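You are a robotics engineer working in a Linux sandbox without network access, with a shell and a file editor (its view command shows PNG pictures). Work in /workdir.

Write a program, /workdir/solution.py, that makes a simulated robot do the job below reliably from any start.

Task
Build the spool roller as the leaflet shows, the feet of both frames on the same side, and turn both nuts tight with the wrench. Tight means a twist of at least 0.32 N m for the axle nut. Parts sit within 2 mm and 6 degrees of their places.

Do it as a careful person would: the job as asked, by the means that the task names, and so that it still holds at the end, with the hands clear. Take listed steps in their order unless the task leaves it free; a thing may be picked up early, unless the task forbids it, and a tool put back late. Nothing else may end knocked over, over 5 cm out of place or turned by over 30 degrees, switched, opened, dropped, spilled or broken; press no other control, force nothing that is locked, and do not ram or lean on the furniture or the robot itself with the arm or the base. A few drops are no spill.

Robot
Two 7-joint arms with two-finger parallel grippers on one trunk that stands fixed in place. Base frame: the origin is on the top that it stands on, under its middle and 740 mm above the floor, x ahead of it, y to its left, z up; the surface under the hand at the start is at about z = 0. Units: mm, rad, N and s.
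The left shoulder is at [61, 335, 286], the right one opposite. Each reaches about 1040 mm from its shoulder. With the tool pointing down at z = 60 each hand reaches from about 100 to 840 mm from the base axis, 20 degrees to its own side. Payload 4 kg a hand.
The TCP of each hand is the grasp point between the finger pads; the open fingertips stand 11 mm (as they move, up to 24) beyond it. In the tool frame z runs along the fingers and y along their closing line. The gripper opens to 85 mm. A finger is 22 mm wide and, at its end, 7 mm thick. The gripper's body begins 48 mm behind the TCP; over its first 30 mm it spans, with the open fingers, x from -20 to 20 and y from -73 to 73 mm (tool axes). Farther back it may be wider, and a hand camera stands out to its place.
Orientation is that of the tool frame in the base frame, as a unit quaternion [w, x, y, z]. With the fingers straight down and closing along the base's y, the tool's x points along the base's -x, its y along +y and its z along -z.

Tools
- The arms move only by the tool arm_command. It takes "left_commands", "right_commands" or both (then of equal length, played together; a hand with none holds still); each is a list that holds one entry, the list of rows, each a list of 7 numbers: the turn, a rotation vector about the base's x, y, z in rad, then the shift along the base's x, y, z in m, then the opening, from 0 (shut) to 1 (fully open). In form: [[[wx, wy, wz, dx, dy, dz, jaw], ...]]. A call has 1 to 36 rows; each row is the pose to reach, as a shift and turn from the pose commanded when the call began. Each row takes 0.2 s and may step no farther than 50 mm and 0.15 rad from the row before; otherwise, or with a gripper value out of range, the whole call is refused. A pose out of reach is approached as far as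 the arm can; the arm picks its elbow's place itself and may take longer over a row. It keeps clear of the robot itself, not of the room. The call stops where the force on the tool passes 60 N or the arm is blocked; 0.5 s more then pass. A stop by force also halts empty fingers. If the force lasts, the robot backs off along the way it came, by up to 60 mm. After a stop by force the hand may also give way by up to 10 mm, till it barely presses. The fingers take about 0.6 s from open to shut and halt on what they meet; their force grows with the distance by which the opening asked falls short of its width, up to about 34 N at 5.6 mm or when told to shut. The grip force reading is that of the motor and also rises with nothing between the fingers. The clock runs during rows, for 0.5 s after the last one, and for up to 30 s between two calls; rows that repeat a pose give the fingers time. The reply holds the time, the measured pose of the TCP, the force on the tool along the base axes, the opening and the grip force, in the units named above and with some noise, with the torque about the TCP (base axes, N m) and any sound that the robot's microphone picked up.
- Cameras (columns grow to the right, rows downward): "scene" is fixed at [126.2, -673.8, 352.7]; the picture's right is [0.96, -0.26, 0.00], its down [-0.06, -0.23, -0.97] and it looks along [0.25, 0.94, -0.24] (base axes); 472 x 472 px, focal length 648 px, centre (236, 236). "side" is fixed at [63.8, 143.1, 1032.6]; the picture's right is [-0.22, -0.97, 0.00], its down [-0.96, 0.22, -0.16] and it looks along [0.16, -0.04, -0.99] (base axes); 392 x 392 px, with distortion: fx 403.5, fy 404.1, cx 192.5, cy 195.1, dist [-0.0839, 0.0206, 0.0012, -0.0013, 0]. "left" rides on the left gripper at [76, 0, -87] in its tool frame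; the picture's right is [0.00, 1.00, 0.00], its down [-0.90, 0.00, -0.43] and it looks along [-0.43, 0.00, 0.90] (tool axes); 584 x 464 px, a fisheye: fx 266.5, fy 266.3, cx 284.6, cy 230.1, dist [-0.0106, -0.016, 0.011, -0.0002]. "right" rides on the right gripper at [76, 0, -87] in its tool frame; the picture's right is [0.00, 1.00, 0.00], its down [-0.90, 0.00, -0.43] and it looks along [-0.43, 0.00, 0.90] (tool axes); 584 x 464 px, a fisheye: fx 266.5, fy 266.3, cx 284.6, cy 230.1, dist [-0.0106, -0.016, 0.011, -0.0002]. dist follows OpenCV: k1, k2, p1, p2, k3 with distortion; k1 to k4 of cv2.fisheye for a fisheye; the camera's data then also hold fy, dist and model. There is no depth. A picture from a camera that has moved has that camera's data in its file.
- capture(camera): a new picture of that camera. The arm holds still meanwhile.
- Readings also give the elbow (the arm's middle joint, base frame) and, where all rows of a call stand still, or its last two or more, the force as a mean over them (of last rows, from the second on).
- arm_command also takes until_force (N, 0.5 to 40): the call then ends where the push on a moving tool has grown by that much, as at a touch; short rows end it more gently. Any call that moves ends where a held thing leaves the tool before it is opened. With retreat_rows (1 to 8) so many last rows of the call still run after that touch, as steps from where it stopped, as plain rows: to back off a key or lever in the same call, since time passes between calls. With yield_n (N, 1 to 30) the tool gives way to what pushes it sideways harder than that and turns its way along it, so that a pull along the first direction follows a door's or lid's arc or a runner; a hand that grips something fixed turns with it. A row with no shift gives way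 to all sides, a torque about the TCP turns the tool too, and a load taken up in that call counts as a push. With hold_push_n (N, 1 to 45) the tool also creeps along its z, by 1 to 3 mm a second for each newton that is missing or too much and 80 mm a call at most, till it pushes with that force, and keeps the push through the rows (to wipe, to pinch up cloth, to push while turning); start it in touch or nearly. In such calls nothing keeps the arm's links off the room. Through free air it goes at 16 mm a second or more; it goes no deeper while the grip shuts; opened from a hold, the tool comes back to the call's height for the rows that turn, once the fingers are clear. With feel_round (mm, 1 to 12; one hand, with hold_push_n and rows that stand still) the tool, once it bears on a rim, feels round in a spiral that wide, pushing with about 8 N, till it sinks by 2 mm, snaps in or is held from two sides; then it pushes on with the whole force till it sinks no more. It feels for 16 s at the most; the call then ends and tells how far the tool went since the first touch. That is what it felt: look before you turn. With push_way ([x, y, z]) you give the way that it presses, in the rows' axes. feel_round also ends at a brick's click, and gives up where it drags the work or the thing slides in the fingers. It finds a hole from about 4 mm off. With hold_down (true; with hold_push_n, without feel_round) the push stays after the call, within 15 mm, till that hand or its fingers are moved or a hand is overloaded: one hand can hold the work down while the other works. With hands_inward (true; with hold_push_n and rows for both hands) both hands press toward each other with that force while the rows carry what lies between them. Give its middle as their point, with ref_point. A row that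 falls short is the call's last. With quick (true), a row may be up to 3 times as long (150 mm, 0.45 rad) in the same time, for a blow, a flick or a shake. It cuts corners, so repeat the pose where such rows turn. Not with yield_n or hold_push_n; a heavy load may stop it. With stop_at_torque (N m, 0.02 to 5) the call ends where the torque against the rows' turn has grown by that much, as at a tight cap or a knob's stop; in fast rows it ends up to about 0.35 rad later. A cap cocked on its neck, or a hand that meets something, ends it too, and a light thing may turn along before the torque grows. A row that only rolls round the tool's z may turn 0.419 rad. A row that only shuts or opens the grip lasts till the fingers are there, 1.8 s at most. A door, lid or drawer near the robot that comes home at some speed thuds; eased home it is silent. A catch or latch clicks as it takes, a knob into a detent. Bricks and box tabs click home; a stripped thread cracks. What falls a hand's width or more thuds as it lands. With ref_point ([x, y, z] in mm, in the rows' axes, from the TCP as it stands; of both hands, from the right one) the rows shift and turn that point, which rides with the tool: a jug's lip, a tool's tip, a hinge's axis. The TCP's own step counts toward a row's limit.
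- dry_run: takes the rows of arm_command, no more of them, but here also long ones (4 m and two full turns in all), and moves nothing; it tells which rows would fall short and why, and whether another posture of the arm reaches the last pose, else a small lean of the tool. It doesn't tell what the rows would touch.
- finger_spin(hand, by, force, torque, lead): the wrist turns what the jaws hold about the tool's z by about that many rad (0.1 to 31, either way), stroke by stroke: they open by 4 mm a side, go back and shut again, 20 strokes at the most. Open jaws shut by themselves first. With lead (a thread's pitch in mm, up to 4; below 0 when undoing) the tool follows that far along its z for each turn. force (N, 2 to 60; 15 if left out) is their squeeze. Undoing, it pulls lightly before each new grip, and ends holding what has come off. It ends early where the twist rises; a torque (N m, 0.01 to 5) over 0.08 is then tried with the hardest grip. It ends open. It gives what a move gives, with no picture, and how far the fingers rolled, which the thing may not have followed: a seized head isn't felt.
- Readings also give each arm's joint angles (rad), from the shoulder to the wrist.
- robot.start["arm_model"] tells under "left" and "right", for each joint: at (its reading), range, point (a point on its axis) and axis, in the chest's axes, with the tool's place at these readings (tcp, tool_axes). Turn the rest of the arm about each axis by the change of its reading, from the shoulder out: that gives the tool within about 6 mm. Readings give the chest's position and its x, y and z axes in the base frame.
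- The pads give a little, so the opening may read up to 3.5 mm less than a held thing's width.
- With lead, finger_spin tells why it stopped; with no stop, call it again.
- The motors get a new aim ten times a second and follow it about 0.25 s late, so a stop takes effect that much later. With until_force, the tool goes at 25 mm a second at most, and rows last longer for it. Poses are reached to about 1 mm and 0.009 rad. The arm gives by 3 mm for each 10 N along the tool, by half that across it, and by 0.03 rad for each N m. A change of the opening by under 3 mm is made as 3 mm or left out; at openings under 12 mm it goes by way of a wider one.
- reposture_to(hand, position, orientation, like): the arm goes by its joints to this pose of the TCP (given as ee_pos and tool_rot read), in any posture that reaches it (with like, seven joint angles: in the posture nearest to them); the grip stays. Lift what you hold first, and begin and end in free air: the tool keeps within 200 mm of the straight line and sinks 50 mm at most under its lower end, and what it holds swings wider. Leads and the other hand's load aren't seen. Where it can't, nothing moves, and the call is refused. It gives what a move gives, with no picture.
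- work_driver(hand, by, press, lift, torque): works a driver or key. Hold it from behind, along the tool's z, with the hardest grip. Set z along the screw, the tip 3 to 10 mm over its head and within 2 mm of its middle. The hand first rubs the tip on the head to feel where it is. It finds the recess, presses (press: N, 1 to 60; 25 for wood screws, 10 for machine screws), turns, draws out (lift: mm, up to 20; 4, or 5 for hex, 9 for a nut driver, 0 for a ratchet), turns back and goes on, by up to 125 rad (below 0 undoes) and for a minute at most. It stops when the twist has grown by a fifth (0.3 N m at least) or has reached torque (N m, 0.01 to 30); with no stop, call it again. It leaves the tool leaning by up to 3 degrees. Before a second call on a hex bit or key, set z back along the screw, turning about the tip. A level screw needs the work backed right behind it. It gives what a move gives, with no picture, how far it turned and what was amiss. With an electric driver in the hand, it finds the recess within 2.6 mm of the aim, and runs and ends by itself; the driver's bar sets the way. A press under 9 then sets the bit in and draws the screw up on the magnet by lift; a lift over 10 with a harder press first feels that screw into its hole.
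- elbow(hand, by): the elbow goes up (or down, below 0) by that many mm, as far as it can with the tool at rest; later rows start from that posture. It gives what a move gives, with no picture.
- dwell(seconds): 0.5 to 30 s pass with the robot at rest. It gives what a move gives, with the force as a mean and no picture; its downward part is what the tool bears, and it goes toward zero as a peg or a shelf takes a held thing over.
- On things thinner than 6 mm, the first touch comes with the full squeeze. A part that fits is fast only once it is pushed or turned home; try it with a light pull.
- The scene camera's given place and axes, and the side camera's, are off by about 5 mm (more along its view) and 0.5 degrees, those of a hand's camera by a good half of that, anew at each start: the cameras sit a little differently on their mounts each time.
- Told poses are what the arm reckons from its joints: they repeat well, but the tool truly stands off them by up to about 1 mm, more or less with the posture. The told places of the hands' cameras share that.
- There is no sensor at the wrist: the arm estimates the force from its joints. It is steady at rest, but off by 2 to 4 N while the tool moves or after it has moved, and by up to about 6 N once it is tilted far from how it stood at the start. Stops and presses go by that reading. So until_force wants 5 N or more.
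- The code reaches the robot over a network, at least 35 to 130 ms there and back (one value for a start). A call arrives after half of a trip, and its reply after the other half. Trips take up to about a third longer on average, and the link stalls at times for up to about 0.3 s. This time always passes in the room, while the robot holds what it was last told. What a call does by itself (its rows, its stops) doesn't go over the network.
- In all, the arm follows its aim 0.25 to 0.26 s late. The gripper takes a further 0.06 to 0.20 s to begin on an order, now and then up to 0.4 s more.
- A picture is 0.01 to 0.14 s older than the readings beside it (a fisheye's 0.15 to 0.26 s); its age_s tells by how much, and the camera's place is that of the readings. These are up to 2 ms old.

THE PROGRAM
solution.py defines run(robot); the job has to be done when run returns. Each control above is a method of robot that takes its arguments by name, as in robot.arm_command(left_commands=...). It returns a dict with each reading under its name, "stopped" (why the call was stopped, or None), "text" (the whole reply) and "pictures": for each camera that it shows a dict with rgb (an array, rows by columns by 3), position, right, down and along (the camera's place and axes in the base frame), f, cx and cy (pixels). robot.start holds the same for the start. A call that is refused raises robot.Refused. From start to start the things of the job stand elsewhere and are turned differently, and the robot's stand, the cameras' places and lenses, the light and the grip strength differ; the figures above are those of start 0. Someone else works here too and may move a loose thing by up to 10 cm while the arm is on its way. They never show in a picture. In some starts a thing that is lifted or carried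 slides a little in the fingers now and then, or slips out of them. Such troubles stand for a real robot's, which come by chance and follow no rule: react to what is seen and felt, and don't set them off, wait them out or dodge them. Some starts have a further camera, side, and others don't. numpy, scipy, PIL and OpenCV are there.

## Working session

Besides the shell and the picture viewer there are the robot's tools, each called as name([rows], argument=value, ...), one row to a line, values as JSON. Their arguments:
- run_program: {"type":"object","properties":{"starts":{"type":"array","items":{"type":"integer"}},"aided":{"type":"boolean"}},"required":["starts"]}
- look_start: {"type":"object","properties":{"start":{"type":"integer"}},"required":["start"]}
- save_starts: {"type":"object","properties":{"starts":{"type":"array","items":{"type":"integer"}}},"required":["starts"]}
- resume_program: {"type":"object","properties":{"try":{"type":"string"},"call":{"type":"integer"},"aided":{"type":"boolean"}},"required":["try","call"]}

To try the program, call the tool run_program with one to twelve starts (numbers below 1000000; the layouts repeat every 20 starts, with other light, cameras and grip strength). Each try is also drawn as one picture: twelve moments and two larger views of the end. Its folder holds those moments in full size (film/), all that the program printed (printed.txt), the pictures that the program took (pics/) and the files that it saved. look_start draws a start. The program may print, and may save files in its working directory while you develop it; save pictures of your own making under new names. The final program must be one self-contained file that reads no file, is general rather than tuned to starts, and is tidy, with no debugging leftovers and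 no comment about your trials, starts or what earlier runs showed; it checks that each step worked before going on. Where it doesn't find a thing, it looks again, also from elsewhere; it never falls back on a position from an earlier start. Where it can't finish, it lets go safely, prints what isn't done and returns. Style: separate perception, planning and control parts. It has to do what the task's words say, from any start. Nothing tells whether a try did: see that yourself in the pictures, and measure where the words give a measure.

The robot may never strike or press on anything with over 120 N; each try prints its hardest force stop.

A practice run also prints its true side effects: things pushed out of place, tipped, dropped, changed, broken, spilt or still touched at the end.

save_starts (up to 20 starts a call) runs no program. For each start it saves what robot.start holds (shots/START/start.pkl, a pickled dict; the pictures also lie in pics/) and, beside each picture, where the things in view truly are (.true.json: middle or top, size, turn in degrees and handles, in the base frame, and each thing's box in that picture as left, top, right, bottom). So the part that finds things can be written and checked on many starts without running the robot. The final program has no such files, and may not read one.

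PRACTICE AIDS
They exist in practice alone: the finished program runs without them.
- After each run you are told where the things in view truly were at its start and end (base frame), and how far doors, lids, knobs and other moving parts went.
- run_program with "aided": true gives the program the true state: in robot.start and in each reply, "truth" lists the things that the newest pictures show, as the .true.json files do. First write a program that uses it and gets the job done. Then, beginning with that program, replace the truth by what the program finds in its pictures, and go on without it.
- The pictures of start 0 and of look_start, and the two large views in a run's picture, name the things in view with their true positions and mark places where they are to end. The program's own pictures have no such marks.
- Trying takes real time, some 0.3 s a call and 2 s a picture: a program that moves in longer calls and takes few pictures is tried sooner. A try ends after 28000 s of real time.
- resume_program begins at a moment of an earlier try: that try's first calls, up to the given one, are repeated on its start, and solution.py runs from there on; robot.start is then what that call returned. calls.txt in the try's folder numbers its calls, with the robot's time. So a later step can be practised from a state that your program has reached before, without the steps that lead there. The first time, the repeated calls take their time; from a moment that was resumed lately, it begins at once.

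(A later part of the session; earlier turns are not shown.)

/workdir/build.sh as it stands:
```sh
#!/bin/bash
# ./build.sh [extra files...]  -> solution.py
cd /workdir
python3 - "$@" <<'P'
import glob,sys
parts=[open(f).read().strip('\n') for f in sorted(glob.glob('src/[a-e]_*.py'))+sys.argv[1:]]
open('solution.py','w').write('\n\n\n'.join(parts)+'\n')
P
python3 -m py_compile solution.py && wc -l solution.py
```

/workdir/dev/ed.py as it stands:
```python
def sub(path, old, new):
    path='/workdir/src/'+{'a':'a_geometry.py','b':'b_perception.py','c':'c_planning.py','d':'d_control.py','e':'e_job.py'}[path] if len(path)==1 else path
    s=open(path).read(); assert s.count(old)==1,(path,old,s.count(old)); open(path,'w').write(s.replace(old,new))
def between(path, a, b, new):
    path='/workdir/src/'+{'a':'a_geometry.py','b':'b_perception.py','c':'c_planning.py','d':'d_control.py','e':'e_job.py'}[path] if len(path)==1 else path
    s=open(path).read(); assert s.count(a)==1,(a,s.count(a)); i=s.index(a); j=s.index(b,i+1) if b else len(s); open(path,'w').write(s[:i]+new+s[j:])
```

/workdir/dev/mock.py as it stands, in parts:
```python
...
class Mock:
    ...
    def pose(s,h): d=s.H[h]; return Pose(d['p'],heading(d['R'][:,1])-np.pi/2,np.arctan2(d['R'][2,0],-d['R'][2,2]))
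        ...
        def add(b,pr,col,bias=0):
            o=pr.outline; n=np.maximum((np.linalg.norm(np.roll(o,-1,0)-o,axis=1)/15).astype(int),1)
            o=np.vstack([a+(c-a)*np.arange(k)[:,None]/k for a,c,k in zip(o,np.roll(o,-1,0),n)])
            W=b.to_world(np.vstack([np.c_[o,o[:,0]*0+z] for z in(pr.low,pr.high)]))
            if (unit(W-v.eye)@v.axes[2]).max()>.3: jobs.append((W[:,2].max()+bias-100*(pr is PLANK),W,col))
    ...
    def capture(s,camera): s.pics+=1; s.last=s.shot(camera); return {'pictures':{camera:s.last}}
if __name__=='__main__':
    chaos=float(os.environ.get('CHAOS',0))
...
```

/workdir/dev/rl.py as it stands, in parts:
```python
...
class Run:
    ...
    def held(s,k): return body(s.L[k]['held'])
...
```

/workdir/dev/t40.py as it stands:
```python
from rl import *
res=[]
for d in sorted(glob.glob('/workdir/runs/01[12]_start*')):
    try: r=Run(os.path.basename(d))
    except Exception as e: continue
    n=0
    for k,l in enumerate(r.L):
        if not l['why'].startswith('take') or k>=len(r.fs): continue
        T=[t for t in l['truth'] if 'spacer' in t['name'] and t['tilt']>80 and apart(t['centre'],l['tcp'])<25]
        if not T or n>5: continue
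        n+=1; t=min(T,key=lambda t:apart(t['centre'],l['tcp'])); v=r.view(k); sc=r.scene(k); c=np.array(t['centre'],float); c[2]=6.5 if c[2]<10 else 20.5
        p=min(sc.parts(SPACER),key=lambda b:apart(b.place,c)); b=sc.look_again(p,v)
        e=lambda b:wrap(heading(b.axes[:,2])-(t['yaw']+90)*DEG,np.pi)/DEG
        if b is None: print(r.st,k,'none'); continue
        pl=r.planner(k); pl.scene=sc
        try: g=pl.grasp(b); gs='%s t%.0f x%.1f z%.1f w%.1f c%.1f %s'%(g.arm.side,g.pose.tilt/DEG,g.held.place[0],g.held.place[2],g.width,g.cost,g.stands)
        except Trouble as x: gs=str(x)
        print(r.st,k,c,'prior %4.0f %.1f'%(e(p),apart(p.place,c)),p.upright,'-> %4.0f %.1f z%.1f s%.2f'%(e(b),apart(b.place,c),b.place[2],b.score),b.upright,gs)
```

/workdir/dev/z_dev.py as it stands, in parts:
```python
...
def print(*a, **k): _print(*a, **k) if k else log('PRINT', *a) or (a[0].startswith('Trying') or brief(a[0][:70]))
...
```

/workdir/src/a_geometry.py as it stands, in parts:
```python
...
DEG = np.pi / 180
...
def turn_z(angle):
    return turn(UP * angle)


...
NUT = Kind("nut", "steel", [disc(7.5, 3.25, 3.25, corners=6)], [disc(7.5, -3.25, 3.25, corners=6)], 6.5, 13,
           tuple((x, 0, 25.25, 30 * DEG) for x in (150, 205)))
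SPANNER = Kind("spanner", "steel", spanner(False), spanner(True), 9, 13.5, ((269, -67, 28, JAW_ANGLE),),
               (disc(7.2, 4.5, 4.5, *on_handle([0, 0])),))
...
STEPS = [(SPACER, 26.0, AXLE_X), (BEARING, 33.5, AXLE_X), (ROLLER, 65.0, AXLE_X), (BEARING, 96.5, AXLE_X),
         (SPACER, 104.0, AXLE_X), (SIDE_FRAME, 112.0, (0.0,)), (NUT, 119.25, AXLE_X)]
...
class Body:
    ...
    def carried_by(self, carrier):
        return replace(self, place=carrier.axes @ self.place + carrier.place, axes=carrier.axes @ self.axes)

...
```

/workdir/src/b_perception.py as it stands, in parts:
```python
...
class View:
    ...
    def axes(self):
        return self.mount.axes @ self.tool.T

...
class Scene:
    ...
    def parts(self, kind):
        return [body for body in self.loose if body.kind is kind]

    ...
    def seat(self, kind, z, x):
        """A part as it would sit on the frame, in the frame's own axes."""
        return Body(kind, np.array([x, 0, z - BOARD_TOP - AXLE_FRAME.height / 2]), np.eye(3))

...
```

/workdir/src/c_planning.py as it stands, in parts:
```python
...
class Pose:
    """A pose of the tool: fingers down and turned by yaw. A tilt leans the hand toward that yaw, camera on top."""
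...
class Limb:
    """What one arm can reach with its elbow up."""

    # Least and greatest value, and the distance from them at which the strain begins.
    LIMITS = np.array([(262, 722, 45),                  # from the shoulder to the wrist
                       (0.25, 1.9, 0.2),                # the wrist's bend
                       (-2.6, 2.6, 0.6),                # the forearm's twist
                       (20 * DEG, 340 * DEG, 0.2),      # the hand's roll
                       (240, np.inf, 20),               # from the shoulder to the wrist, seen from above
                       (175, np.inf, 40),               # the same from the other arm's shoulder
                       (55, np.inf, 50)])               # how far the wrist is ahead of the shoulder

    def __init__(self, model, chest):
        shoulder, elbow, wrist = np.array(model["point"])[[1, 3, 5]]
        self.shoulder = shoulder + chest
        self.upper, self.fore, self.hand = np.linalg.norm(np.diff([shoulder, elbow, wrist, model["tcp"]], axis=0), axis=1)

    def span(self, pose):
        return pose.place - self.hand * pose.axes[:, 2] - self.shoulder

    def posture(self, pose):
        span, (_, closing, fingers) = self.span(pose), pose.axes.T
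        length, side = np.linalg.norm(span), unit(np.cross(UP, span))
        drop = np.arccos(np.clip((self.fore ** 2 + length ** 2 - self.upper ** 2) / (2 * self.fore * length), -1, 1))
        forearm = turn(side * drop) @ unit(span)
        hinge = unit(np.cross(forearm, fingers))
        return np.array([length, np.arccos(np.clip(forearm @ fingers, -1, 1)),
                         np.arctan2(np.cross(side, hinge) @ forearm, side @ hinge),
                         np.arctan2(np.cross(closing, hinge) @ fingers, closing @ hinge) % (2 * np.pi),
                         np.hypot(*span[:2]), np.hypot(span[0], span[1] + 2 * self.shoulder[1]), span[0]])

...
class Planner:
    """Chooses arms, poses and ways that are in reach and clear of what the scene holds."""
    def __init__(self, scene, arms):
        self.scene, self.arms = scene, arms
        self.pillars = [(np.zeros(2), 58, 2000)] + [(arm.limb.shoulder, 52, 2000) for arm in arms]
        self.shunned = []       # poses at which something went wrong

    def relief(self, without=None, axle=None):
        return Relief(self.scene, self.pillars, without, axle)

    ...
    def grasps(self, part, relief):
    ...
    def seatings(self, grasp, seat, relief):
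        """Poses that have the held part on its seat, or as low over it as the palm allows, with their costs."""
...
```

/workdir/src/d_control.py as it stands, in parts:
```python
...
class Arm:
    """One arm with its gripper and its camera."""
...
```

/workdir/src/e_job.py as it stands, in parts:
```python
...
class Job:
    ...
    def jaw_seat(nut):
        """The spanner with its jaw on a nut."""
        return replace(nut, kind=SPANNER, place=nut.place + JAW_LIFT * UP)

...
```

```bash
cd /workdir; sed -n 378,392p runs/012_start156/log.txt | cut -c1-420; echo; sed -n 418,430p runs/012_start159/log.txt | cut -c1-420; cat > dev/t42.py <<'E'
import re,glob,numpy as np,sys
sys.path.insert(0,'/workdir/dev')
from rl import *
rows=[]
for f in sorted(glob.glob('/workdir/runs/01[012]_start*/log.txt')):
    for l in open(f):
        m=re.match(r'\s*([\d.]+) ([rl]) (\S+) \[([^\]]+)\] y(\S+) t(\S+) r(\S+) d \[([^\]]+)\]',l)
        if not m: continue
        p=np.array(m[4].split(),float); d=np.array(m[8].split(),float); P=Pose(p,float(m[5])*DEG,float(m[6])*DEG)
        w=p-311*P.axes[:,2]; o=np.array([61,335 if m[2]=='r' else -335]); dist=np.hypot(*(w[:2]-o))
        if dist<200: rows.append((dist,f.split('/')[3],m[1],m[3][:24],p.round(),m[5],m[6],np.linalg.norm(d).round(1),w.round()))
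for r in sorted(rows,key=lambda r:(r[1],float(r[2]))):
    if r[0]<150 or r[7]>5: print('%.0f'%r[0],*r[1:])
E
cd dev; python3 t42.py | awk 'NR%2==0' | head -70
```

```text
 418.6 r go<push_home<send_home<attempt [254.5 -90.3 154.4] y-135.1 t-0.4 r170 d [0.  0.3 0. ] F [1.2 0.8 0.7] T [-0.09  0.15 -0.02] w 0.0  ["right joints allow a turn about the tool's z of: [4.014, -4.712]"] W1008
 419.6 r nudge<grip<push_home<send_home [254.5 -90.3 154.3] y-135.1 t-0.4 r170 d [ 0.   0.2 -0.1] F [1.2 0.9 0.8] T [-0.11  0.14 -0.02] w 10.8  ["right joints allow a turn about the tool's z of: [4.014, -4.712]"] W1009
 420.5 r go<push_home<send_home<attempt [254.7 -90.  152.8] y-135.0 t-0.4 r169 d [ 0.2  0.6 -0.1] F [1.2 0.4 1.7] T [-0.03  0.18  0.11] w 10.8  ["right joints allow a turn about the tool's z of: [4.014, -4.712]"] W1009
 423.9 r press<push<push_home<send_home [254.3 -90.7 124.1] y-135.1 t0.4 r168 d [ 6.   7.6 29.8] F [-0.3  0.8  3.6] T [-0.14 -0.05  0.02] w 10.8 stopped in row 14 (right hand): the force on the tool changed by as much as was asked; the ["right joints allow a turn about the tool's z of: [4.189, -4.712]"] W1036
 423.9 press ended -0.18
 425.0 r nudge<grip<leave_push<push_home [254.3 -90.6 124. ] y-135.1 t-0.0 r167 d [ 0.   0.1 -0.1] F [ 0.3 -0.1  0.5] T [0.16 0.07 0.02] w 22.8  ["right joints allow a turn about the tool's z of: [4.189, -4.712]"] W1044
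 426.2 r go<rise<clear_axle<leave_push [254.7 -90.3 164.4] y-135.1 t-0.0 r169 d [0.4 0.4 0.3] F [2.2 0.4 0.6] T [0.   0.41 0.06] w 22.8  ["right joints allow a turn about the tool's z of: [3.142, -4.712]"] W1045
 426.2 ## f-0.2
 429.7 r travel<take<fetch<attempt [128.5 223.2 165. ] y-149.8 t-7.9 r127 d [ 6.8 -8.5 43.3] F [ 0.2 -0.3 -0.4] T [ 0.06 -0.07  0.1 ] w 22.8  ['right hand out of reach, approached as far as the arm can: row 10 (row 10: the arm would meet the other arm; short by 11.0 mm and 0.0 rad)', "right joints allow a turn about the tool's z of: [2.618, -0.698]"] W1048
 429.7 ## [the right arm fell short of its pose]
 429.7 PRINT Trying again: the right arm fell short of its pose.
 430.7 r nudge<grip<release<free_hand [128.8 223.  165. ] y-149.8 t-7.9 r127 d [ 0.3 -0.2  0. ] F [ 0.4  0.7 -0.1] T [-0.07 -0.05  0.1 ] w 34.0  ["right joints allow a turn about the tool's z of: [2.618, -0.698]"] W1049
 431.6 r go<rise<clear_axle<free_hand [128.8 223.  165. ] y-149.8 t-7.9 r127 d [ 0.3 -0.2 -0.4] F [ 0.4  0.6 -0.2] T [-0.06 -0.05  0.1 ] w 34.0  ["right joints allow a turn about the tool's z of: [2.618, -0.698]"] W1050
 433.1 r travel<take<fetch<attempt [128.8 222.9 165. ] y-150.3 t-7.9 r127 d [ 6.8 -8.1 43.3] F [ 0.7  1.2 -0.6] T [-0.05  0.02  0.1 ] w 22.8  ['right hand out of reach, approached as far as the arm can: row 1 (row 1: the arm would meet the other arm; short by 3.0 mm and 0.07 rad)', "right joints allow a turn about the tool's z of: [2.618, -0.698]"] W1052
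 433.1 ## [the right arm fell short of its pose]

 473.4 grasp Pose(place=array([180.93, 100.04,  25.89]), yaw=np.float64(-0.09081990546627043), tilt=np.float64(0.0)) [-9.   -0.   19.39] 11.70262198136839
 474.9 r go<pick<take<fetch [180.4  99.6 120. ] y-5.2 t-0.2 r259 d [-0.5 -0.4 -0.3] F [0.  0.4 0.8] T [-0.03 -0.07 -0.14] w 22.8  ["right joints allow a turn about the tool's z of: [5.411, -2.269]"] W1101
 479.7 r touch<pick<take<fetch [181.   99.8  25.9] y-5.2 t-0.2 r253 d [ 0.1 -0.2  0. ] F [-1.   0.7  1.2] T [ 0.02 -0.1  -0.01] w 22.8  ["right joints allow a turn about the tool's z of: [4.887, -2.269]"] W1105
 480.7 r nudge<grip<pick<take [181.1  99.9  25.8] y-5.2 t0.1 r254 d [ 0.2 -0.1 -0.1] F [-1.4  0.5  0.2] T [ 0.05 -0.19 -0.05] w 12.7  ["right joints allow a turn about the tool's z of: [4.887, -2.269]"] W1107
 482.1 r go<rise<pick<take [180.5  99.7  41.7] y-5.2 t0.1 r255 d [-0.4 -0.3 -0.1] F [-0.9  0.4 -1.9] T [-0.07 -0.13 -0.03] w 12.7  ["right joints allow a turn about the tool's z of: [5.061, -2.269]"] W1109
 488.8 r travel<put<lay_down<fetch [305.4   9.4 168.7] y-167.4 t0.1 r142 d [ 0.1 -0.4 -0.1] F [-0.1 -0.7  0.5] T [ 0.11  0.13 -0.08] w 12.0  ["right joints allow a turn about the tool's z of: [3.491, -4.887]"] W1120
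 494.0 r travel<put<lay_down<fetch [363.5  98.  169.2] y-227.3 t58.3 r60 d [ -0.4 -17.1  49.7] F [ 1.3 -1.7  1.8] T [ 0.1   0.14 -0.05] w 12.0  ['right hand out of reach, approached as far as the arm can: row 23 (row 23: the arm would meet the other arm; short by 17.0 mm and 0.087 rad)', "right joints allow a turn about the tool's z of: [1.222, -5.585]"] W1127
 494.0 ## [the right arm fell short of its pose]
 494.0 PRINT Trying again: the right arm fell short of its pose.
 495.5 r travel<put<lay_down<free_hand [363.6  97.7 169.3] y-227.5 t58.1 r60 d [ -0.3 -17.4  49.8] F [ 1.3 -1.6  1.9] T [ 0.09  0.14 -0.05] w 12.0  ['right hand out of reach, approached as far as the arm can: row 1 (row 1: the arm would meet the other arm; short by 18.0 mm and 0.07 rad)', "right joints allow a turn about the tool's z of: [1.222, -5.585]"] W1129
 495.5 PRINT Trying again: the right arm fell short of its pose.
 497.0 r travel<put<lay_down<free_hand [363.6  97.7 169.2] y-227.6 t58.2 r60 d [ -0.3 -17.4  49.7] F [ 1.3 -1.6  1.9] T [ 0.09  0.14 -0.05] w 12.0  ['right hand out of reach, approached as far as the arm can: row 1 (row 1: the arm would meet the other arm; short by 18.0 mm and 0.087 rad)', "right joints allow a turn about the tool's z of: [1.222, -5.585]"] W1132
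 497.0 PRINT Trying again: the right arm fell short of its pose.
131 011_start140 404.3 take<fetch<attempt<mount [183. 289. 120.] -183.6 -0.2 0.8 [184. 289. 431.]
131 011_start140 410.9 touch<pick<take<fetch [182. 289.  26.] -180.3 -0.2 0.4 [183. 289. 337.]
132 011_start140 413.6 go<rise<pick<take [183. 289.  42.] -180.3 -0.2 0.7 [184. 289. 353.]
121 011_start140 534.0 take<fetch<attempt<mount [182. 319. 120.] -182.6 0.1 0.6 [181. 319. 431.]
121 011_start140 540.5 touch<pick<take<fetch [181. 320.  26.] -185.0 0.1 0.5 [181. 320. 337.]
121 011_start140 543.2 go<rise<pick<take [181. 319.  42.] -185.0 0.1 0.3 [181. 319. 353.]
122 011_start141 1005.4 travel<look_from<find_pa [ 140. -244.  243.] -269.8 0.2 1.0 [ 140. -243.  554.]
122 011_start141 1021.0 travel<look_from<find_pa [157. 259. 225.] -180.0 0.1 0.8 [156. 259. 536.]
145 011_start141 1036.1 travel<look_from<find_pa [193. 274. 243.] -90.2 -0.2 0.7 [193. 275. 554.]
192 011_start144 827.7 touch<pick<take<fetch [185. 189.  38.] -180.0 0.0 11.2 [185. 189. 349.]
146 011_start145 992.0 look_from<find_part<take [ 178. -247.  243.] -254.8 -0.2 0.2 [ 179. -248.  554.]
143 011_start145 1455.1 look_from<find_part<take [ 174. -247.  243.] -254.9 -0.1 0.3 [ 175. -248.  554.]
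144 011_start145 1717.4 look_from<find_part<take [ 174. -247.  243.] -255.0 -0.0 0.1 [ 174. -247.  554.]
128 011_start147 475.1 take<fetch<attempt<mount [188. 341. 120.] -120.3 -0.2 0.5 [189. 342. 431.]
129 011_start147 481.0 touch<pick<take<fetch [189. 340.  40.] -135.1 -0.3 0.2 [190. 341. 351.]
129 011_start147 483.5 go<rise<pick<take [189. 340.  56.] -135.1 -0.3 0.4 [190. 341. 367.]
120 011_start148 265.0 take<fetch<attempt<mount [393. 290. 120.] -175.2 48.0 0.2 [162. 270. 328.]
117 011_start148 271.3 touch<pick<take<fetch [392. 290.  27.] -176.3 47.9 0.4 [162. 275. 235.]
117 011_start148 274.1 go<rise<pick<take [392. 289.  42.] -176.2 48.0 0.3 [161. 274. 251.]
121 011_start149 506.5 touch<put<lay_down<fetch [344.  57.  36.] -225.1 62.2 1.2 [149. 252. 181.]
121 011_start149 509.2 go<rise<put<lay_down [344.  58.  80.] -224.9 62.1 0.5 [149. 252. 226.]
139 011_start150 548.4 travel<look_from<find_pa [ 195. -294.  243.] -269.7 -0.1 0.4 [ 195. -295.  554.]
139 011_start150 566.4 travel<look_from<find_pa [191. 285. 243.] -135.1 0.0 0.3 [191. 285. 554.]
140 011_start150 568.3 nudge<grip<release<free_ [192. 285. 243.] -135.1 -0.1 0.3 [192. 286. 554.]
122 011_start150 644.8 travel<look_from<find_pa [179. 302. 242.] -149.7 0.1 0.6 [178. 302. 553.]
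141 011_start150 692.1 travel<look_from<find_pa [ 195. -291.  241.] -260.2 -0.2 4.1 [ 195. -292.  552.]
141 011_start150 877.6 travel<look_from<find_pa [ 196. -293.  244.] -269.8 -0.1 2.1 [ 196. -294.  555.]
140 011_start150 911.3 travel<look_from<find_pa [192. 286. 243.] -134.8 -0.2 0.5 [192. 287. 554.]
140 011_start150 913.2 nudge<grip<release<free_ [192. 286. 243.] -134.8 -0.2 0.4 [192. 287. 554.]
123 011_start150 990.0 travel<look_from<find_pa [179. 302. 243.] -150.1 -0.2 0.5 [180. 302. 554.]
142 011_start150 1037.4 travel<look_from<find_pa [ 196. -290.  241.] -259.6 0.0 4.9 [ 196. -290.  552.]
142 011_start150 1135.7 travel<look_from<find_pa [ 196. -290.  241.] -259.3 -0.2 5.0 [ 196. -291.  552.]
122 011_start150 1177.6 travel<look_from<find_pa [179. 302. 243.] -150.1 0.1 0.1 [179. 302. 554.]
122 011_start150 1179.6 nudge<grip<release<free_ [179. 302. 243.] -150.1 0.1 0.0 [179. 302. 554.]
123 011_start150 1257.3 travel<look_from<find_pa [179. 302. 243.] -150.1 -0.1 0.6 [179. 302. 554.]
142 011_start150 1305.0 travel<look_from<find_pa [ 196. -290.  241.] -259.4 -0.2 4.8 [ 196. -291.  552.]
151 012_start153 981.7 travel<hover<tighten<tig [ 187. -252.  164.] -269.9 0.1 309.1 [ 187. -252.  475.]
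135 012_start154 371.7 touch<put<lay_down<fetch [347. 102.  56.] -224.8 49.8 2.0 [179. 269. 256.]
136 012_start154 374.3 go<rise<put<lay_down [347. 101. 100.] -224.9 49.7 0.4 [179. 269. 302.]
138 012_start156 429.7 travel<take<fetch<attemp [128. 223. 165.] -149.8 -7.9 44.6 [165. 245. 473.]
138 012_start156 431.6 go<rise<clear_axle<free_ [129. 223. 165.] -149.8 -7.9 0.5 [166. 245. 473.]
139 012_start156 434.1 nudge<grip<release<free_ [129. 223. 165.] -150.3 -7.9 0.1 [166. 244. 473.]
138 012_start156 437.0 travel<take<fetch<attemp [128. 224. 166.] -150.7 -8.1 44.8 [166. 245. 473.]
138 012_start156 438.9 go<rise<clear_axle<free_ [128. 224. 166.] -150.7 -8.1 0.0 [166. 245. 473.]
139 012_start156 441.9 nudge<grip<release<free_ [128. 224. 165.] -151.9 -8.1 0.0 [167. 245. 473.]
139 012_start156 444.9 travel<take<fetch<attemp [128. 224. 165.] -151.9 -8.1 44.6 [167. 245. 473.]
146 012_start159 427.2 touch<pick<take<fetch [178. 249.  26.] -179.9 0.0 0.7 [178. 249. 337.]
146 012_start159 429.9 go<rise<pick<take [178. 248.  42.] -179.9 0.0 0.2 [178. 248. 353.]
131 012_start159 495.5 travel<put<lay_down<free [364.  98. 169.] -227.5 58.1 52.8 [185. 292. 334.]
131 012_start159 498.5 travel<put<lay_down<free [364.  98. 169.] -227.6 58.2 52.7 [185. 293. 333.]
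131 012_start159 501.6 travel<put<lay_down<with [364.  98. 169.] -227.6 58.2 52.7 [185. 293. 333.]
133 012_start160 395.3 travel<take<fetch<attemp [183. 290. 120.] -177.9 -0.6 0.6 [186. 290. 431.]
133 012_start160 397.9 nudge<grip<release<free_ [183. 290. 120.] -177.9 -0.6 0.2 [187. 290. 431.]
122 012_start160 401.2 travel<take<fetch<attemp [181. 320. 120.] -182.2 -0.2 0.7 [182. 320. 431.]
122 012_start160 403.8 go<pick<take<fetch [181. 320. 120.] -184.4 -0.1 0.5 [182. 320. 431.]
122 012_start160 409.5 nudge<grip<pick<take [181. 319.  25.] -184.4 -0.1 0.7 [182. 319. 336.]
147 012_start160 504.3 travel<take<fetch<attemp [197. 284. 169.] -165.2 -0.3 0.3 [199. 285. 480.]
131 012_start160 507.1 take<fetch<attempt<mount [182. 290. 120.] -179.5 -0.3 0.2 [184. 290. 431.]
131 012_start160 509.8 go<rise<clear_axle<free_ [182. 290. 164.] -179.5 -0.3 0.2 [184. 290. 475.]
130 012_start160 536.3 take<fetch<attempt<mount [182. 288. 120.] -178.1 -0.1 0.3 [182. 288. 431.]
130 012_start160 542.6 touch<pick<take<fetch [182. 289.  26.] -179.5 -0.1 0.4 [183. 289. 337.]
130 012_start160 545.0 go<rise<pick<take [182. 289.  42.] -179.5 -0.1 0.3 [183. 289. 353.]
```

```bash
cd /workdir; python3 - <<'E'
import sys; sys.path.insert(0,'dev')
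from ed import *
sub('c',"""                       (175, np.inf, 40),               # the same from the other arm's shoulder""","""                       (112, np.inf, 90),               # the same from the other shoulder, less the room that a lean takes""")
sub('c',"""np.hypot(*span[:2]), np.hypot(span[0], span[1] + 2 * self.shoulder[1]), span[0]])""","""np.hypot(*span[:2]), np.hypot(span[0], span[1] + 2 * self.shoulder[1]) - 70 * abs(np.sin(pose.tilt)), span[0]])""")
sub('c',"""        self.pillars = [(np.zeros(2), 58, 2000)] + [(arm.limb.shoulder, 52, 2000) for arm in arms]""","""        self.pillars = [(np.zeros(2), 58, 2000)]        # the trunk, and the links from there to the shoulders
        self.pillars += [(share * arm.limb.shoulder, 52, 2000) for arm in arms for share in np.linspace(0.2, 1, 9)]""")
E
cd dev; (V=1 timeout 400 python3 mock.py 0 2>&1 | cut -c1-260 | tail -n +10 | head -40 > /tmp/m0.txt) & timeout 500 python3 t40.py | cut -c1-200 | grep -v "c5\.\|c0\." ; python3 t36.py | cut -c1-250; wait; cat /tmp/m0.txt
```

```text
140 36 [191.  289.    6.5] prior   -4 1.0 False ->   -0 1.4 z6.5 s0.94 False right t0 x9.0 z19.4 w13.0 c14.6 False
141 14 [139.   53.    6.5] prior    0 0.9 False ->   -0 1.2 z6.5 s0.92 False right t0 x9.0 z19.4 w13.0 c14.7 False
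142 46 [356.  215.    6.5] prior    1 1.2 False ->   -1 1.0 z6.5 s0.78 False left t0 x-7.0 z19.4 w13.0 c7.9 True
142 48 [356.  215.    6.5] prior    0 1.2 False ->    0 0.9 z6.5 s0.71 False left t0 x-7.0 z19.4 w13.0 c7.9 True
145 37 [175.  -98.    6.5] prior   24 0.4 True ->   24 0.7 z4.0 s0.68 True left t0 x0.0 z22.4 w13.0 c1.8 True
149 45 [185.  204.    6.5] prior    6 1.7 False ->  -32 2.0 z6.5 s0.67 False right t0 x7.0 z19.4 w13.0 c12.0 False
150 14 [185.  131.    6.5] prior   46 0.6 True ->   46 0.4 z4.0 s0.91 True right t0 x7.0 z22.4 w13.0 c1.1 True
155 15 [ 500.  -159.     6.5] prior   -2 0.6 False ->   -1 1.2 z6.5 s0.80 False right t0 x-9.0 z19.4 w13.0 c8.9 True
159 37 [190.   99.    6.5] prior    1 0.6 False ->   -4 0.7 z6.5 s0.83 False right t0 x-9.0 z19.4 w13.0 c8.5 True
159 42 [190.   99.    6.5] prior   -0 0.7 False ->    2 1.4 z6.5 s0.86 False right t0 x-9.0 z19.4 w13.0 c7.8 True
159 44 [190.   99.    6.5] prior   -1 0.6 False ->   -0 1.6 z6.5 s0.82 False right t0 x-7.0 z19.4 w13.0 c7.2 True
160 35 [191.  289.    6.5] prior  -88 1.6 False ->   -0 1.2 z6.5 s0.96 False right t0 x9.0 z19.4 w13.0 c14.6 False
160 36 [190.  319.    6.5] prior   -1 0.6 False ->   -3 0.5 z6.5 s0.88 False right t0 x9.0 z19.4 w13.0 c15.7 False
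160 42 [191.  289.    6.5] prior  -89 0.7 False ->    1 1.1 z6.5 s0.87 False right t-8 x10.5 z19.4 w13.0 c15.5 False
160 47 [191.  289.    6.5] prior    2 1.0 False ->   -2 1.3 z6.5 s0.90 False right t-8 x10.5 z19.4 w13.0 c15.5 False
161 17 [139.   53.    6.5] prior   -0 0.7 False ->    1 1.1 z6.5 s0.91 False right t0 x9.0 z19.4 w13.0 c14.0 False
162 47 [356.  215.    6.5] prior    0 0.3 False ->   -0 2.5 z6.5 s0.82 False left t0 x-9.0 z19.4 w13.0 c9.2 True
15 inspect<mount<build<run [(array([240.8, -94.4,  26. ]), np.True_, np.float64(0.89))] 0.3
16 look_from<inspect<mount<b [(array([240.8, -93.9,  26. ]), np.True_, np.float64(0.83))] 0.3
17 look_from<inspect<mount<b [(array([240.5, -93.6,  26. ]), np.True_, np.float64(0.62))] 0.3
18 take<fetch<attempt<mount [(array([241.1, -94.2,  26. ]), np.True_, np.float64(0.96))] 0.2
left Pose(place=array([232.39, -96.31,  49.66]), yaw=np.float64(0.2617993877991494), tilt=np.float64(-0.2792526803190927)) [-2.05 -0.   25.2 ] 4.931907257068563 True
159 37 err [0.4 0.2 0.5] axis err -4 s0.84 right [182.7  99.7  27.2] yaw -4 tilt 8 held [-10.5  -0.   19.4] cost 10.6 stands True -> [358. 243.  39.] t62 True  0.9s 1.1s
159 42 err [1.3 0.1 0.5] axis err 2 s0.83 right [182.3  98.8  25.9] yaw 2 tilt 0 held [-9.   0.  19.4] cost 8.5 stands True -> [358. 243.  38.] t62 True  0.9s 1.2s
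159 44 err [ 1.3 -0.1  0.5] axis err -1 s0.82 right [182.3  99.   25.9] yaw -1 tilt 0 held [-9.   0.  19.4] cost 7.8 stands True -> [358. 243.  38.] t62 True  0.9s 1.2s
160 35 err [-0.8 -1.2  0.5] axis err -0 s0.96 right [181.2 287.8  25.9] yaw 180 tilt 0 held [ 9.  -0.  19.4] cost 14.3 stands False -> [360.  37.  40.] t0 False  0.6s 1.1s
160 36 err [-0.3 -0.4  0.5] axis err -3 s0.87 right [180.7 319.3  25.9] yaw 176 tilt 0 held [ 9.   0.  19.4] cost 15.7 stands False -> [360.  37.  40.] t0 False  0.7s 1.2s
160 42 err [-0.7 -0.7  0.5] axis err 1 s0.87 right [181.3 288.1  25.9] yaw -179 tilt 0 held [ 9.   0.  19.4] cost 15.4 stands False -> [361.  38.  40.] t0 False  0.7s 1.2s
160 47 err [-0.6 -1.   0.5] axis err -2 s0.89 right [179.9 288.4  25.9] yaw 178 tilt 0 held [10.5  0.  19.4] cost 15.5 stands False -> [360.  37.  40.] t0 False  0.8s 1.3s
161 17 err [ 0.8 -0.7  0.5] axis err 1 s0.88 right [132.8  52.3  25.9] yaw 180 tilt 0 held [ 7.  -0.  19.4] cost 13.1 stands False -> [302. 113.  40.] t0 False  0.6s 1.3s
161 18 err [-1.   0.3  1. ] axis err -3 s0.64 right [308.6 118.   40.4] yaw 161 tilt 0 held [-7.   0.  19.4] cost 5.6 stands True -> [282. 227.  37.] t62 True  1.2s 2.9s
161 19 err [-0.1 -0.4  0.5] axis err -5 s0.81 right [309.5 117.2  39.9] yaw 159 tilt 0 held [-7.   0.  19.4] cost 5.6 stands True -> [282. 227.  37.] t62 True  1.2s 3.1s
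161 20 err [ 0.2 -0.3  0.5] axis err 2 s0.83 right [310.  118.   39.9] yaw 166 tilt 0 held [-7.  -0.  19.4] cost 5.3 stands True -> [282. 227.  37.] t62 True  1.1s 3.1s
161 21 err [ 0.5 -0.8  0.5] axis err 1 s0.83 right [300.4 123.6  39.9] yaw 331 tilt 0 held [-7.  -0.  19.4] cost 5.7 stands True -> [282. 227.  37.] t62 True  1.0s 2.6s
161 22 err [-0.7  0.1  0.5] axis err -2 s0.63 right [299.4 124.8  39.9] yaw -32 tilt 0 held [-7.   0.  19.4] cost 5.7 stands True -> [282. 227.  37.] t62 True  1.1s 2.6s
161 23 err [-1.3  0.1 -0.3] axis err 4 s0.60 right [308.6 121.   40.1] yaw 171 tilt 0 held [-7.   0.  19.4] cost 5.2 stands True -> [282. 227.  37.] t62 True  1.0s 2.5s
161 24 err [-1.3 -0.4  0.7] axis err -2 s0.61 right [311.7 119.4  40.1] yaw 179 tilt 0 held [-7.   0.  19.4] cost 5.6 stands True -> [282. 227.  37.] t62 True  0.9s 2.4s
162 47 err [ 2.  -0.4  0.5] axis err 3 s0.79 left [357.5 223.6  25.9] yaw 273 tilt 0 held [-9.  -0.  19.4] cost 8.1 stands True -> [366.  55.  38.] t62 True  1.1s 0.7s
155 15 err [-0.1 -0.7  0.5] axis err 0 s0.81 right [ 499.9 -168.7   25.9] yaw 90 tilt 0 held [-9.   0.  19.4] cost 7.8 stands True -> [ 463. -125.   38.] t62 True  1.0s 0.6s
   pick spacer [190.6 289.1   6.5] [-1.    0.01  0.  ] true [191.  289.    6.5] held [ 9.  -0.  19.4] [-1. -0. -0.] tilt 0 w 13.0 reach 24.4 cost 14.0 False right
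   pick spacer [370.4  24.7  20.6] [-0.86  0.51  0.  ] true [370.3  24.7  20.5] held [-7.   0.  19.4] [-1.  0. -0.] tilt 0 w 13.0 reach 24.4 cost 5.4 True right
   pick spacer [355.  250.1  18. ] [0. 0. 1.] true [355.  249.9  18. ] held [ 0.   0.  22.4] [ 0.  0. -1.] tilt 0 w 13.0 reach 24.4 cost 0.0 True right
   pick spacer [189.8 318.9   6.5] [-1.    0.02  0.  ] true [190.  319.    6.5] held [ 9.  -0.  19.4] [-1. -0. -0.] tilt 0 w 13.0 reach 24.4 cost 14.3 False right
   pick spacer [370.1  25.1  20.5] [-0.86  0.52  0.  ] true [370.2  24.9  20.5] held [-7.   0.  19.4] [-1.  0. -0.] tilt 0 w 13.0 reach 24.4 cost 5.4 True right
   pick spacer [355.2 250.3  18. ] [0. 0. 1.] true [354.9 250.1  18. ] held [ 0.   0.  22.4] [ 0.  0. -1.] tilt 0 w 13.0 reach 24.4 cost 0.0 True right
   pick side frame [380. -90.  28.] [0. 0. 1.] true [380. -90.  28.] held [ 0.   5.  21.8] [ 0.  0. -1.] tilt 0 w 18.0 reach 24.3 cost 0.0 True right
   pick nut [304.8 -40.   25.2] [0. 0. 1.] true [305.  -40.   25.2] held [ 0.   0.  21.6] [ 0.  0. -1.] tilt 0 w 13.0 reach 24.4 cost 0.4 True right
   pick nut [305.  -94.9  25.2] [0. 0. 1.] true [305.  -95.   25.2] held [ 0.   0.  21.6] [ 0.  0. -1.] tilt 0 w 13.0 reach 24.4 cost 0.5 True right
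   pick spanner [ 238.  -158.9   28. ] [0. 0. 1.] true [ 238. -159.   28.] held [70.  -2.  15.4] [ 0.  0. -1.] tilt 0 w 12.5 reach 24.4 cost 1.5 True right
The spool roller is built and both nuts are tight.
   r:spac h0.6 r:spac h-0.0 r:bear h91.5 r:bear h91.5 r:roll h0.2 r:roll h0.6 r:bear/8 h28.9 r:bear/16 h28.6 r:spac* r:spac* r:spac h-0.1 r:spac* r:spac* r:spac h-0.1 r:side h0.8 r:nut r:nut r:span
   t 1173 calls 591 pics 98 cpu 77 [[26, 34, 65, 96, 104, 112, 120], [26, 34, 65, 96, 104, 112, 120]] {0: np.float64(0.65), 1: np.float64(0.66)}
```

```bash
cd /workdir; ./build.sh dev/z_dev.py; cat /tmp/mk/h.py; cd dev; (timeout 570 python3 mock.py 1 2 3 5 7 9 2>&1 | cut -c1-420 > /tmp/ma.txt) & (mkdir -p /tmp/mk/start13; cd /tmp/mk/start13; timeout 200 python3 /tmp/mk/h.py z_dev.py 2>&1 | tail -5 | cut -c1-900; cd /workdir/dev; timeout 420 python3 mock.py 10 11 15 19 2>&1 | cut -c1-420 > /tmp/mb.txt); wait; cat /tmp/ma.txt /tmp/mb.txt
```

```text
2164 solution.py
import sys; sys.path.insert(0,'/workdir/dev')
import mock
from mock import *
S=mock.S
m=Mock(13,13,0); S['find_leaflet']=lambda v,b:replace(m.sc.leaflet,half_width=255)
for f in sys.argv[1:]: exec(open('/workdir/dev/'+f).read(),S)
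S['run'](m)
found14 |rspac HAND2.6 h0.5 |rspac/-8 h0.7 |rbear HAND1.6 h91.4 f-0.1 |rbear h91.4 f-0.2 |rroll h0.4 f-0.1 |rroll h0.7 f-0.0 |rbear h28.9 f-0.1 |rbear h28.8 f-0.3 |rspac h0.2 |rspac h0.2 |rside h1.1 |lnut n6.8 spin38 n0.6 spin7S n0.2 |lnut n6.9 spin39 n0.5 spin7S n0.2 |lspan TIGHT0.66 [found no way to bring the spanner to its place] |rspan/-24 NONUT NONUT NONUT NONUT NONUT NONUT [the nut's flats could not be made out] |rspan/-24 NONUT NONUT NONUT NONUT NONUT NONUT [the nut's flats could not be made out] |rspan/-24 NONUT NONUT NONUT NONUT NONUT NONUT [the nut's flats could not be made out] |rspan/-24 NONUT NONUT NONUT NONUT NONUT NONUT [the nut's flats could not be made out] |rspan/-24 NONUT NONUT NONUT NONUT NONUT NONUT [the nut's flats could not be made out] ABORT t=1130 wall=93
== layout 1
Trying again: found no way to bring the spanner to its place.
Trying again: the nut's flats could not be made out.
Trying again: the nut's flats could not be made out.
Trying again: the nut's flats could not be made out.
Trying again: the nut's flats could not be made out.
Trying again: the nut's flats could not be made out.
Trying again: the nut's flats could not be made out.
Not done: the work with the spanner could not be finished.
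   r:spac h0.3 r:spac h0.0 r:bear h91.8 r:bear h91.3 r:roll h0.6 r:roll h0.6 r:bear h28.7 r:bear h29.0 r:spac* r:spac* r:spac h-0.2 r:spac/8 h0.0 r:side h0.4 r:nut l:nut l:span l:span/-16 l:span/-16 l:span/-16 l:span/-16 l:span/-16 l:span/-16
   t 1296 calls 599 pics 116 cpu 108 [[26, 34, 65, 96, 104, 112, 120], [26, 34, 65, 96, 104, 112, 120]] {0: np.float64(0.62)}
== layout 2
The spool roller is built and both nuts are tight.
   r:spac h0.3 r:spac/-8 h-0.1 r:bear h91.2 r:bear h91.6 r:roll h0.4 r:roll h0.1 r:bear h28.6 r:bear h28.9 r:spac h-0.2 r:spac* r:spac h0.0 r:side h0.6 l:nut l:nut l:span
   t 1134 calls 575 pics 103 cpu 74 [[26, 34, 65, 96, 104, 112, 120], [26, 34, 65, 96, 104, 112, 120]] {0: np.float64(0.62), 1: np.float64(0.66)}
== layout 3
The spool roller is built and both nuts are tight.
   r:spac h0.2 r:spac h-0.2 r:bear h91.5 r:bear h91.2 r:roll h0.3 r:roll* r:roll*/48 r:roll h0.4 r:bear h28.6 r:bear h28.7 r:spac h-0.1 r:spac/16 h0.2 r:side h0.7 r:nut l:nut l:span
   t 1156 calls 584 pics 103 cpu 77 [[26, 34, 65, 96, 104, 112, 120], [26, 34, 65, 96, 104, 112, 120]] {0: np.float64(0.65), 1: np.float64(0.63)}
== layout 5
The spool roller is built and both nuts are tight.
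   r:spac h0.1 r:spac h0.0 r:bear h91.6 r:bear h91.2 r:roll* r:roll*/48 r:roll h0.9 r:roll h0.5 r:bear h28.8 r:bear h28.7 r:spac h-0.0 r:spac/-8 h-0.1 r:side h1.0 r:nut r:nut l:span
   t 1160 calls 590 pics 105 cpu 81 [[26, 34, 65, 96, 104, 112, 120], [26, 34, 65, 96, 104, 112, 120]] {0: np.float64(0.65), 1: np.float64(0.66)}
== layout 7
Trying again: found no way to bring the spanner to its place.
The spool roller is built and both nuts are tight.
   r:spac h0.1 r:spac h-0.1 r:bear h91.4 r:bear h91.3 r:roll h0.6 r:roll*/-36 r:roll h0.2 r:bear h28.8 r:bear h29.0 r:spac h-0.3 r:spac/8 h0.3 r:side h0.6 r:nut l:nut l:span l:span/-8
   t 1202 calls 626 pics 114 cpu 77 [[26, 34, 65, 96, 104, 112, 120], [26, 34, 65, 96, 104, 112, 120]] {0: np.float64(1.2), 1: np.float64(0.66)}
== layout 9
The spool roller is built and both nuts are tight.
   r:spac h0.1 r:spac h0.3 r:bear h91.5 r:bear h91.6 r:roll h0.4 r:roll h0.3 r:bear h28.9 r:bear h29.1 r:spac h0.0 r:spac* r:spac* r:spac h-0.0 r:side h0.9 l:nut l:nut l:span
   t 1149 calls 587 pics 104 cpu 61 [[26, 34, 65, 96, 104, 112, 120], [26, 34, 65, 96, 104, 112, 120]] {0: np.float64(0.65), 1: np.float64(0.66)}
== layout 10
The spool roller is built and both nuts are tight.
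   r:spac h0.0 r:spac h-0.0 r:bear h91.4 r:bear h91.2 r:roll h0.6 r:roll* l:roll*/-48 l:roll h0.4 l:bear/-8 h28.3 l:bear/-8 h28.5 r:spac h0.1 r:spac* r:spac h0.1 r:side h1.1 r:nut l:nut l:span
   t 1210 calls 602 pics 106 cpu 82 [[26, 34, 65, 96, 104, 112, 120], [26, 34, 65, 96, 104, 112, 120]] {0: np.float64(0.65), 1: np.float64(0.66)}
== layout 11
The spool roller is built and both nuts are tight.
   r:spac h0.3 r:spac h0.0 r:bear h91.3 r:bear h91.2 r:roll h0.3 r:roll* r:roll*/-36 r:roll h0.5 r:bear h28.6 r:bear h28.8 r:spac h0.1 r:spac h0.0 r:side/24 h0.7 r:nut r:nut*/16 r:nut r:span/8
   t 1151 calls 581 pics 96 cpu 79 [[26, 34, 65, 96, 104, 112, 120], [26, 34, 65, 96, 104, 112, 120]] {0: np.float64(0.65), 1: np.float64(0.66)}
== layout 15
The spool roller is built and both nuts are tight.
   r:spac h-0.1 r:spac h-0.1 r:bear h91.6 r:bear h91.3 r:roll h0.4 r:roll h0.6 r:bear h28.6 r:bear h28.7 r:spac* r:spac h0.1 r:spac h-0.1 r:side/24 h0.6 r:nut*/8 r:nut i1.1 r:nut*/16 r:nut r:span/8
   t 1141 calls 581 pics 97 cpu 84 [[26, 34, 65, 96, 104, 112, 120], [26, 34, 65, 96, 104, 112, 120]] {0: np.float64(0.65), 1: np.float64(0.66)}
== layout 19
The spool roller is built and both nuts are tight.
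   r:spac h0.3 r:spac h0.0 r:bear h91.4 r:bear h91.3 r:roll h0.4 r:roll h0.6 r:bear h28.7 r:bear h28.7 r:spac* r:spac h0.1 r:spac h0.0 r:side h0.2 r:nut r:nut l:span
   t 1134 calls 578 pics 104 cpu 74 [[26, 34, 65, 96, 104, 112, 120], [26, 34, 65, 96, 104, 112, 120]] {0: np.float64(0.65), 1: np.float64(0.62)}
```

```bash
cd /workdir/dev; cat > t43.py <<'E'
import mock
from mock import *
S=mock.S
def done(n):
    m=Mock(n,n,0); sc=m.sc; sc.loose=sc.parts(SPANNER)
    sc.leaflet=replace(sc.leaflet,half_width=255)
    sc.mounted=[sc.seat(k,z,x) for k,z,xs in STEPS for x in xs]
    arms=[Arm(m,h) for h in('right','left')]
    for a in arms: a.calibrated=True; a.roll=np.pi
    return sc,Planner(sc,arms)
if __name__=='__main__':
  for n in map(int,sys.argv[1:]):
    sc,pl=done(n); sp=sc.loose[0]; nuts=[p for p in sc.mounted if p.kind is NUT]
    print('layout',n,sc.frame.place.round(),round(sc.frame.yaw/DEG))
    gs=sorted(pl.grasps(sp,pl.relief(without=sp)),key=lambda g:g.cost); seen=set()
    for g in gs:
        if g.arm.side in seen: continue
        seen.add(g.arm.side); print('  ',g.arm.side,'tilt %.0f cost %.1f'%(g.pose.tilt/DEG,g.cost),g.held.place.round(1))
        for nut in nuts:
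            row={}
            rel=pl.relief(without=sp,axle=nut.carried_by(sc.frame).place)
            for y in range(0,60,10):
                nut.axes=turn_z(y*DEG); seat=Job.jaw_seat(nut).carried_by(sc.frame)
                for c,p in pl.seatings(g,seat,rel): row[round((g.held.carried_by(p).yaw-sc.frame.yaw)/DEG)%360]=c
            print('     ',nut.place[0],''.join('.' if row[k]==np.inf else str(min(int(row[k]),9)) for k in sorted(row)))
E
timeout 550 python3 t43.py 0 1 2 3 4 5 6 7 8 9 > /tmp/a.txt & timeout 550 python3 t43.py 10 11 12 13 14 15 16 17 18 19 > /tmp/b.txt; wait; cat /tmp/a.txt /tmp/b.txt
```

```text
layout 0 [305. 110.  18.] -90
   left tilt 0 cost 1.1 [70.  -2.  15.4]
      -50.0 01.................................0
      50.0 ............222110011............25.
   right tilt 0 cost 2.0 [70.  -2.  15.4]
      -50.0 ........33332221.............3323...
      50.0 ............22211000112223333333....
layout 1 [255.  10.  18.] -90
   left tilt 0 cost 1.1 [70.  -2.  15.4]
      -50.0 0012223..........................110
      50.0 ...................1............215.
   right tilt -16 cost 18.6 [-67.3   2.   34.7]
      -50.0 0012.........................2221110
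      50.0 ...........................33222115.
layout 2 [305. -90.  18.] -90
   left tilt 0 cost 1.2 [70.  -2.  15.4]
      -50.0 0011122233332221................2110
      50.0 ............22211001............215.
   right tilt -24 cost 22.5 [-74.9   2.   48.8]
      -50.0 00112........................2221110
      50.0 ..........................333222111.
layout 3 [255.  60.  18.] -90
   left tilt 0 cost 1.1 [70.  -2.  15.4]
      -50.0 1................................210
      50.0 ............22211001............215.
   right tilt -8 cost 16.3 [-69.3   2.   25.1]
      -50.0 00112........................2222110
      50.0 .........................3333222115.
layout 4 [305. -90.  18.] -90
   left tilt 0 cost 1.2 [70.  -2.  15.4]
      -50.0 0011122233332221................2110
      50.0 ............22211001............215.
   right tilt -24 cost 22.5 [-74.9   2.   48.8]
      -50.0 00112........................2221110
      50.0 ..........................333222111.
layout 5 [305.  10.  18.] -90
   left tilt 0 cost 1.1 [70.  -2.  15.4]
      -50.0 0011222233332221.................210
      50.0 ............22211001............215.
   right tilt 8 cost 5.7 [69.3 -2.  25.1]
      -50.0 ........33332221.............334....
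      50.0 ............2222110112222333334.....
layout 6 [255. -90.  18.] -90
   left tilt 0 cost 2.3 [70.  -2.  15.4]
      -50.0 0011122233......................2110
      50.0 ...............................3215.
   right tilt -32 cost 27.9 [-69.5   2.   64.4]
      -50.0 001..........................2221110
      50.0 ...........................33222111.
layout 7 [255.  60.  18.] -90
   left tilt 0 cost 1.1 [70.  -2.  15.4]
      -50.0 1................................210
      50.0 ............22211001............215.
   right tilt -8 cost 16.3 [-69.3   2.   25.1]
      -50.0 00112........................2222110
      50.0 .........................3333222115.
layout 8 [255.  60.  18.] -90
   left tilt 0 cost 1.1 [70.  -2.  15.4]
      -50.0 1................................210
      50.0 ............22211001............215.
   right tilt -8 cost 16.3 [-69.3   2.   25.1]
      -50.0 00112........................2222110
      50.0 .........................3333222115.
layout 9 [305. -90.  18.] -90
   left tilt 0 cost 1.2 [70.  -2.  15.4]
      -50.0 0011122233332221................2110
      50.0 ............22211001...........3215.
   right tilt -24 cost 22.5 [-74.9   2.   48.8]
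      -50.0 00112........................2221110
      50.0 ..........................333222111.
layout 10 [305. -40.  18.] -90
   left tilt 0 cost 1.1 [70.  -2.  15.4]
      -50.0 0011122233332221.................110
      50.0 ............22211001............215.
   right tilt -16 cost 19.1 [-67.3   2.   34.7]
      -50.0 001122233343333..............2221110
      50.0 ..........................333222115.
layout 11 [540. -45.  18.] 0
   right tilt 8 cost 3.8 [69.3 -2.  25.1]
      -50.0 0011122233332222................3110
      50.0 ............22222.................5.
   left tilt 24 cost 10.7 [74.9 -2.  48.8]
      -50.0 .....3334....................323....
      50.0 ...............................3222.
layout 12 [305.  60.  18.] -90
   left tilt 0 cost 1.1 [70.  -2.  15.4]
      -50.0 0012..........32..................10
      50.0 ............222110012............15.
   right tilt 8 cost 4.5 [69.3 -2.  25.1]
      -50.0 ........33332221.............333....
      50.0 ............2221100011222333333.....
layout 13 [255. -40.  18.] -90
   left tilt 0 cost 1.5 [70.  -2.  15.4]
      -50.0 0011122233332221................2110
      50.0 ...............................3215.
   right tilt -24 cost 21.5 [-63.9   2.   43.9]
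      -50.0 0012.........................2221110
      50.0 ...........................43222115.
layout 14 [305. -90.  18.] -90
   left tilt 0 cost 1.2 [70.  -2.  15.4]
      -50.0 0011122233332221................2110
      50.0 ............22211001............215.
   right tilt -24 cost 22.5 [-74.9   2.   48.8]
      -50.0 00112........................2221110
      50.0 ..........................333222111.
layout 15 [540. -45.  18.] 0
   right tilt 8 cost 3.8 [69.3 -2.  25.1]
      -50.0 0011122233332222................3110
      50.0 ............22222.................5.
   left tilt 24 cost 10.7 [74.9 -2.  48.8]
      -50.0 .....3334....................322....
      50.0 ...............................3222.
layout 16 [255. -40.  18.] -90
   left tilt 0 cost 1.5 [70.  -2.  15.4]
      -50.0 0011122233332221................2110
      50.0 ...............................3215.
   right tilt -24 cost 21.5 [-63.9   2.   43.9]
      -50.0 0012.........................2221110
      50.0 ...........................43222115.
layout 17 [305.  10.  18.] -90
   left tilt 0 cost 1.1 [70.  -2.  15.4]
      -50.0 0011122233332221.................210
      50.0 ............22211001............215.
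   right tilt 8 cost 5.7 [69.3 -2.  25.1]
      -50.0 ........33332221.............334....
      50.0 ............2222110112222333334.....
layout 18 [305.  10.  18.] -90
   left tilt 0 cost 1.1 [70.  -2.  15.4]
      -50.0 0011122233332221.................210
      50.0 ............22211001............215.
   right tilt 8 cost 5.8 [69.3 -2.  25.1]
      -50.0 ........33332221.............334....
      50.0 ............2222110112222333334.....
layout 19 [305.  10.  18.] -90
   left tilt 0 cost 1.1 [70.  -2.  15.4]
      -50.0 0011122233332221.................210
      50.0 ............22211001............215.
   right tilt 8 cost 5.8 [69.3 -2.  25.1]
      -50.0 ........33332221.............334....
      50.0 ............2222110112222333334.....
```

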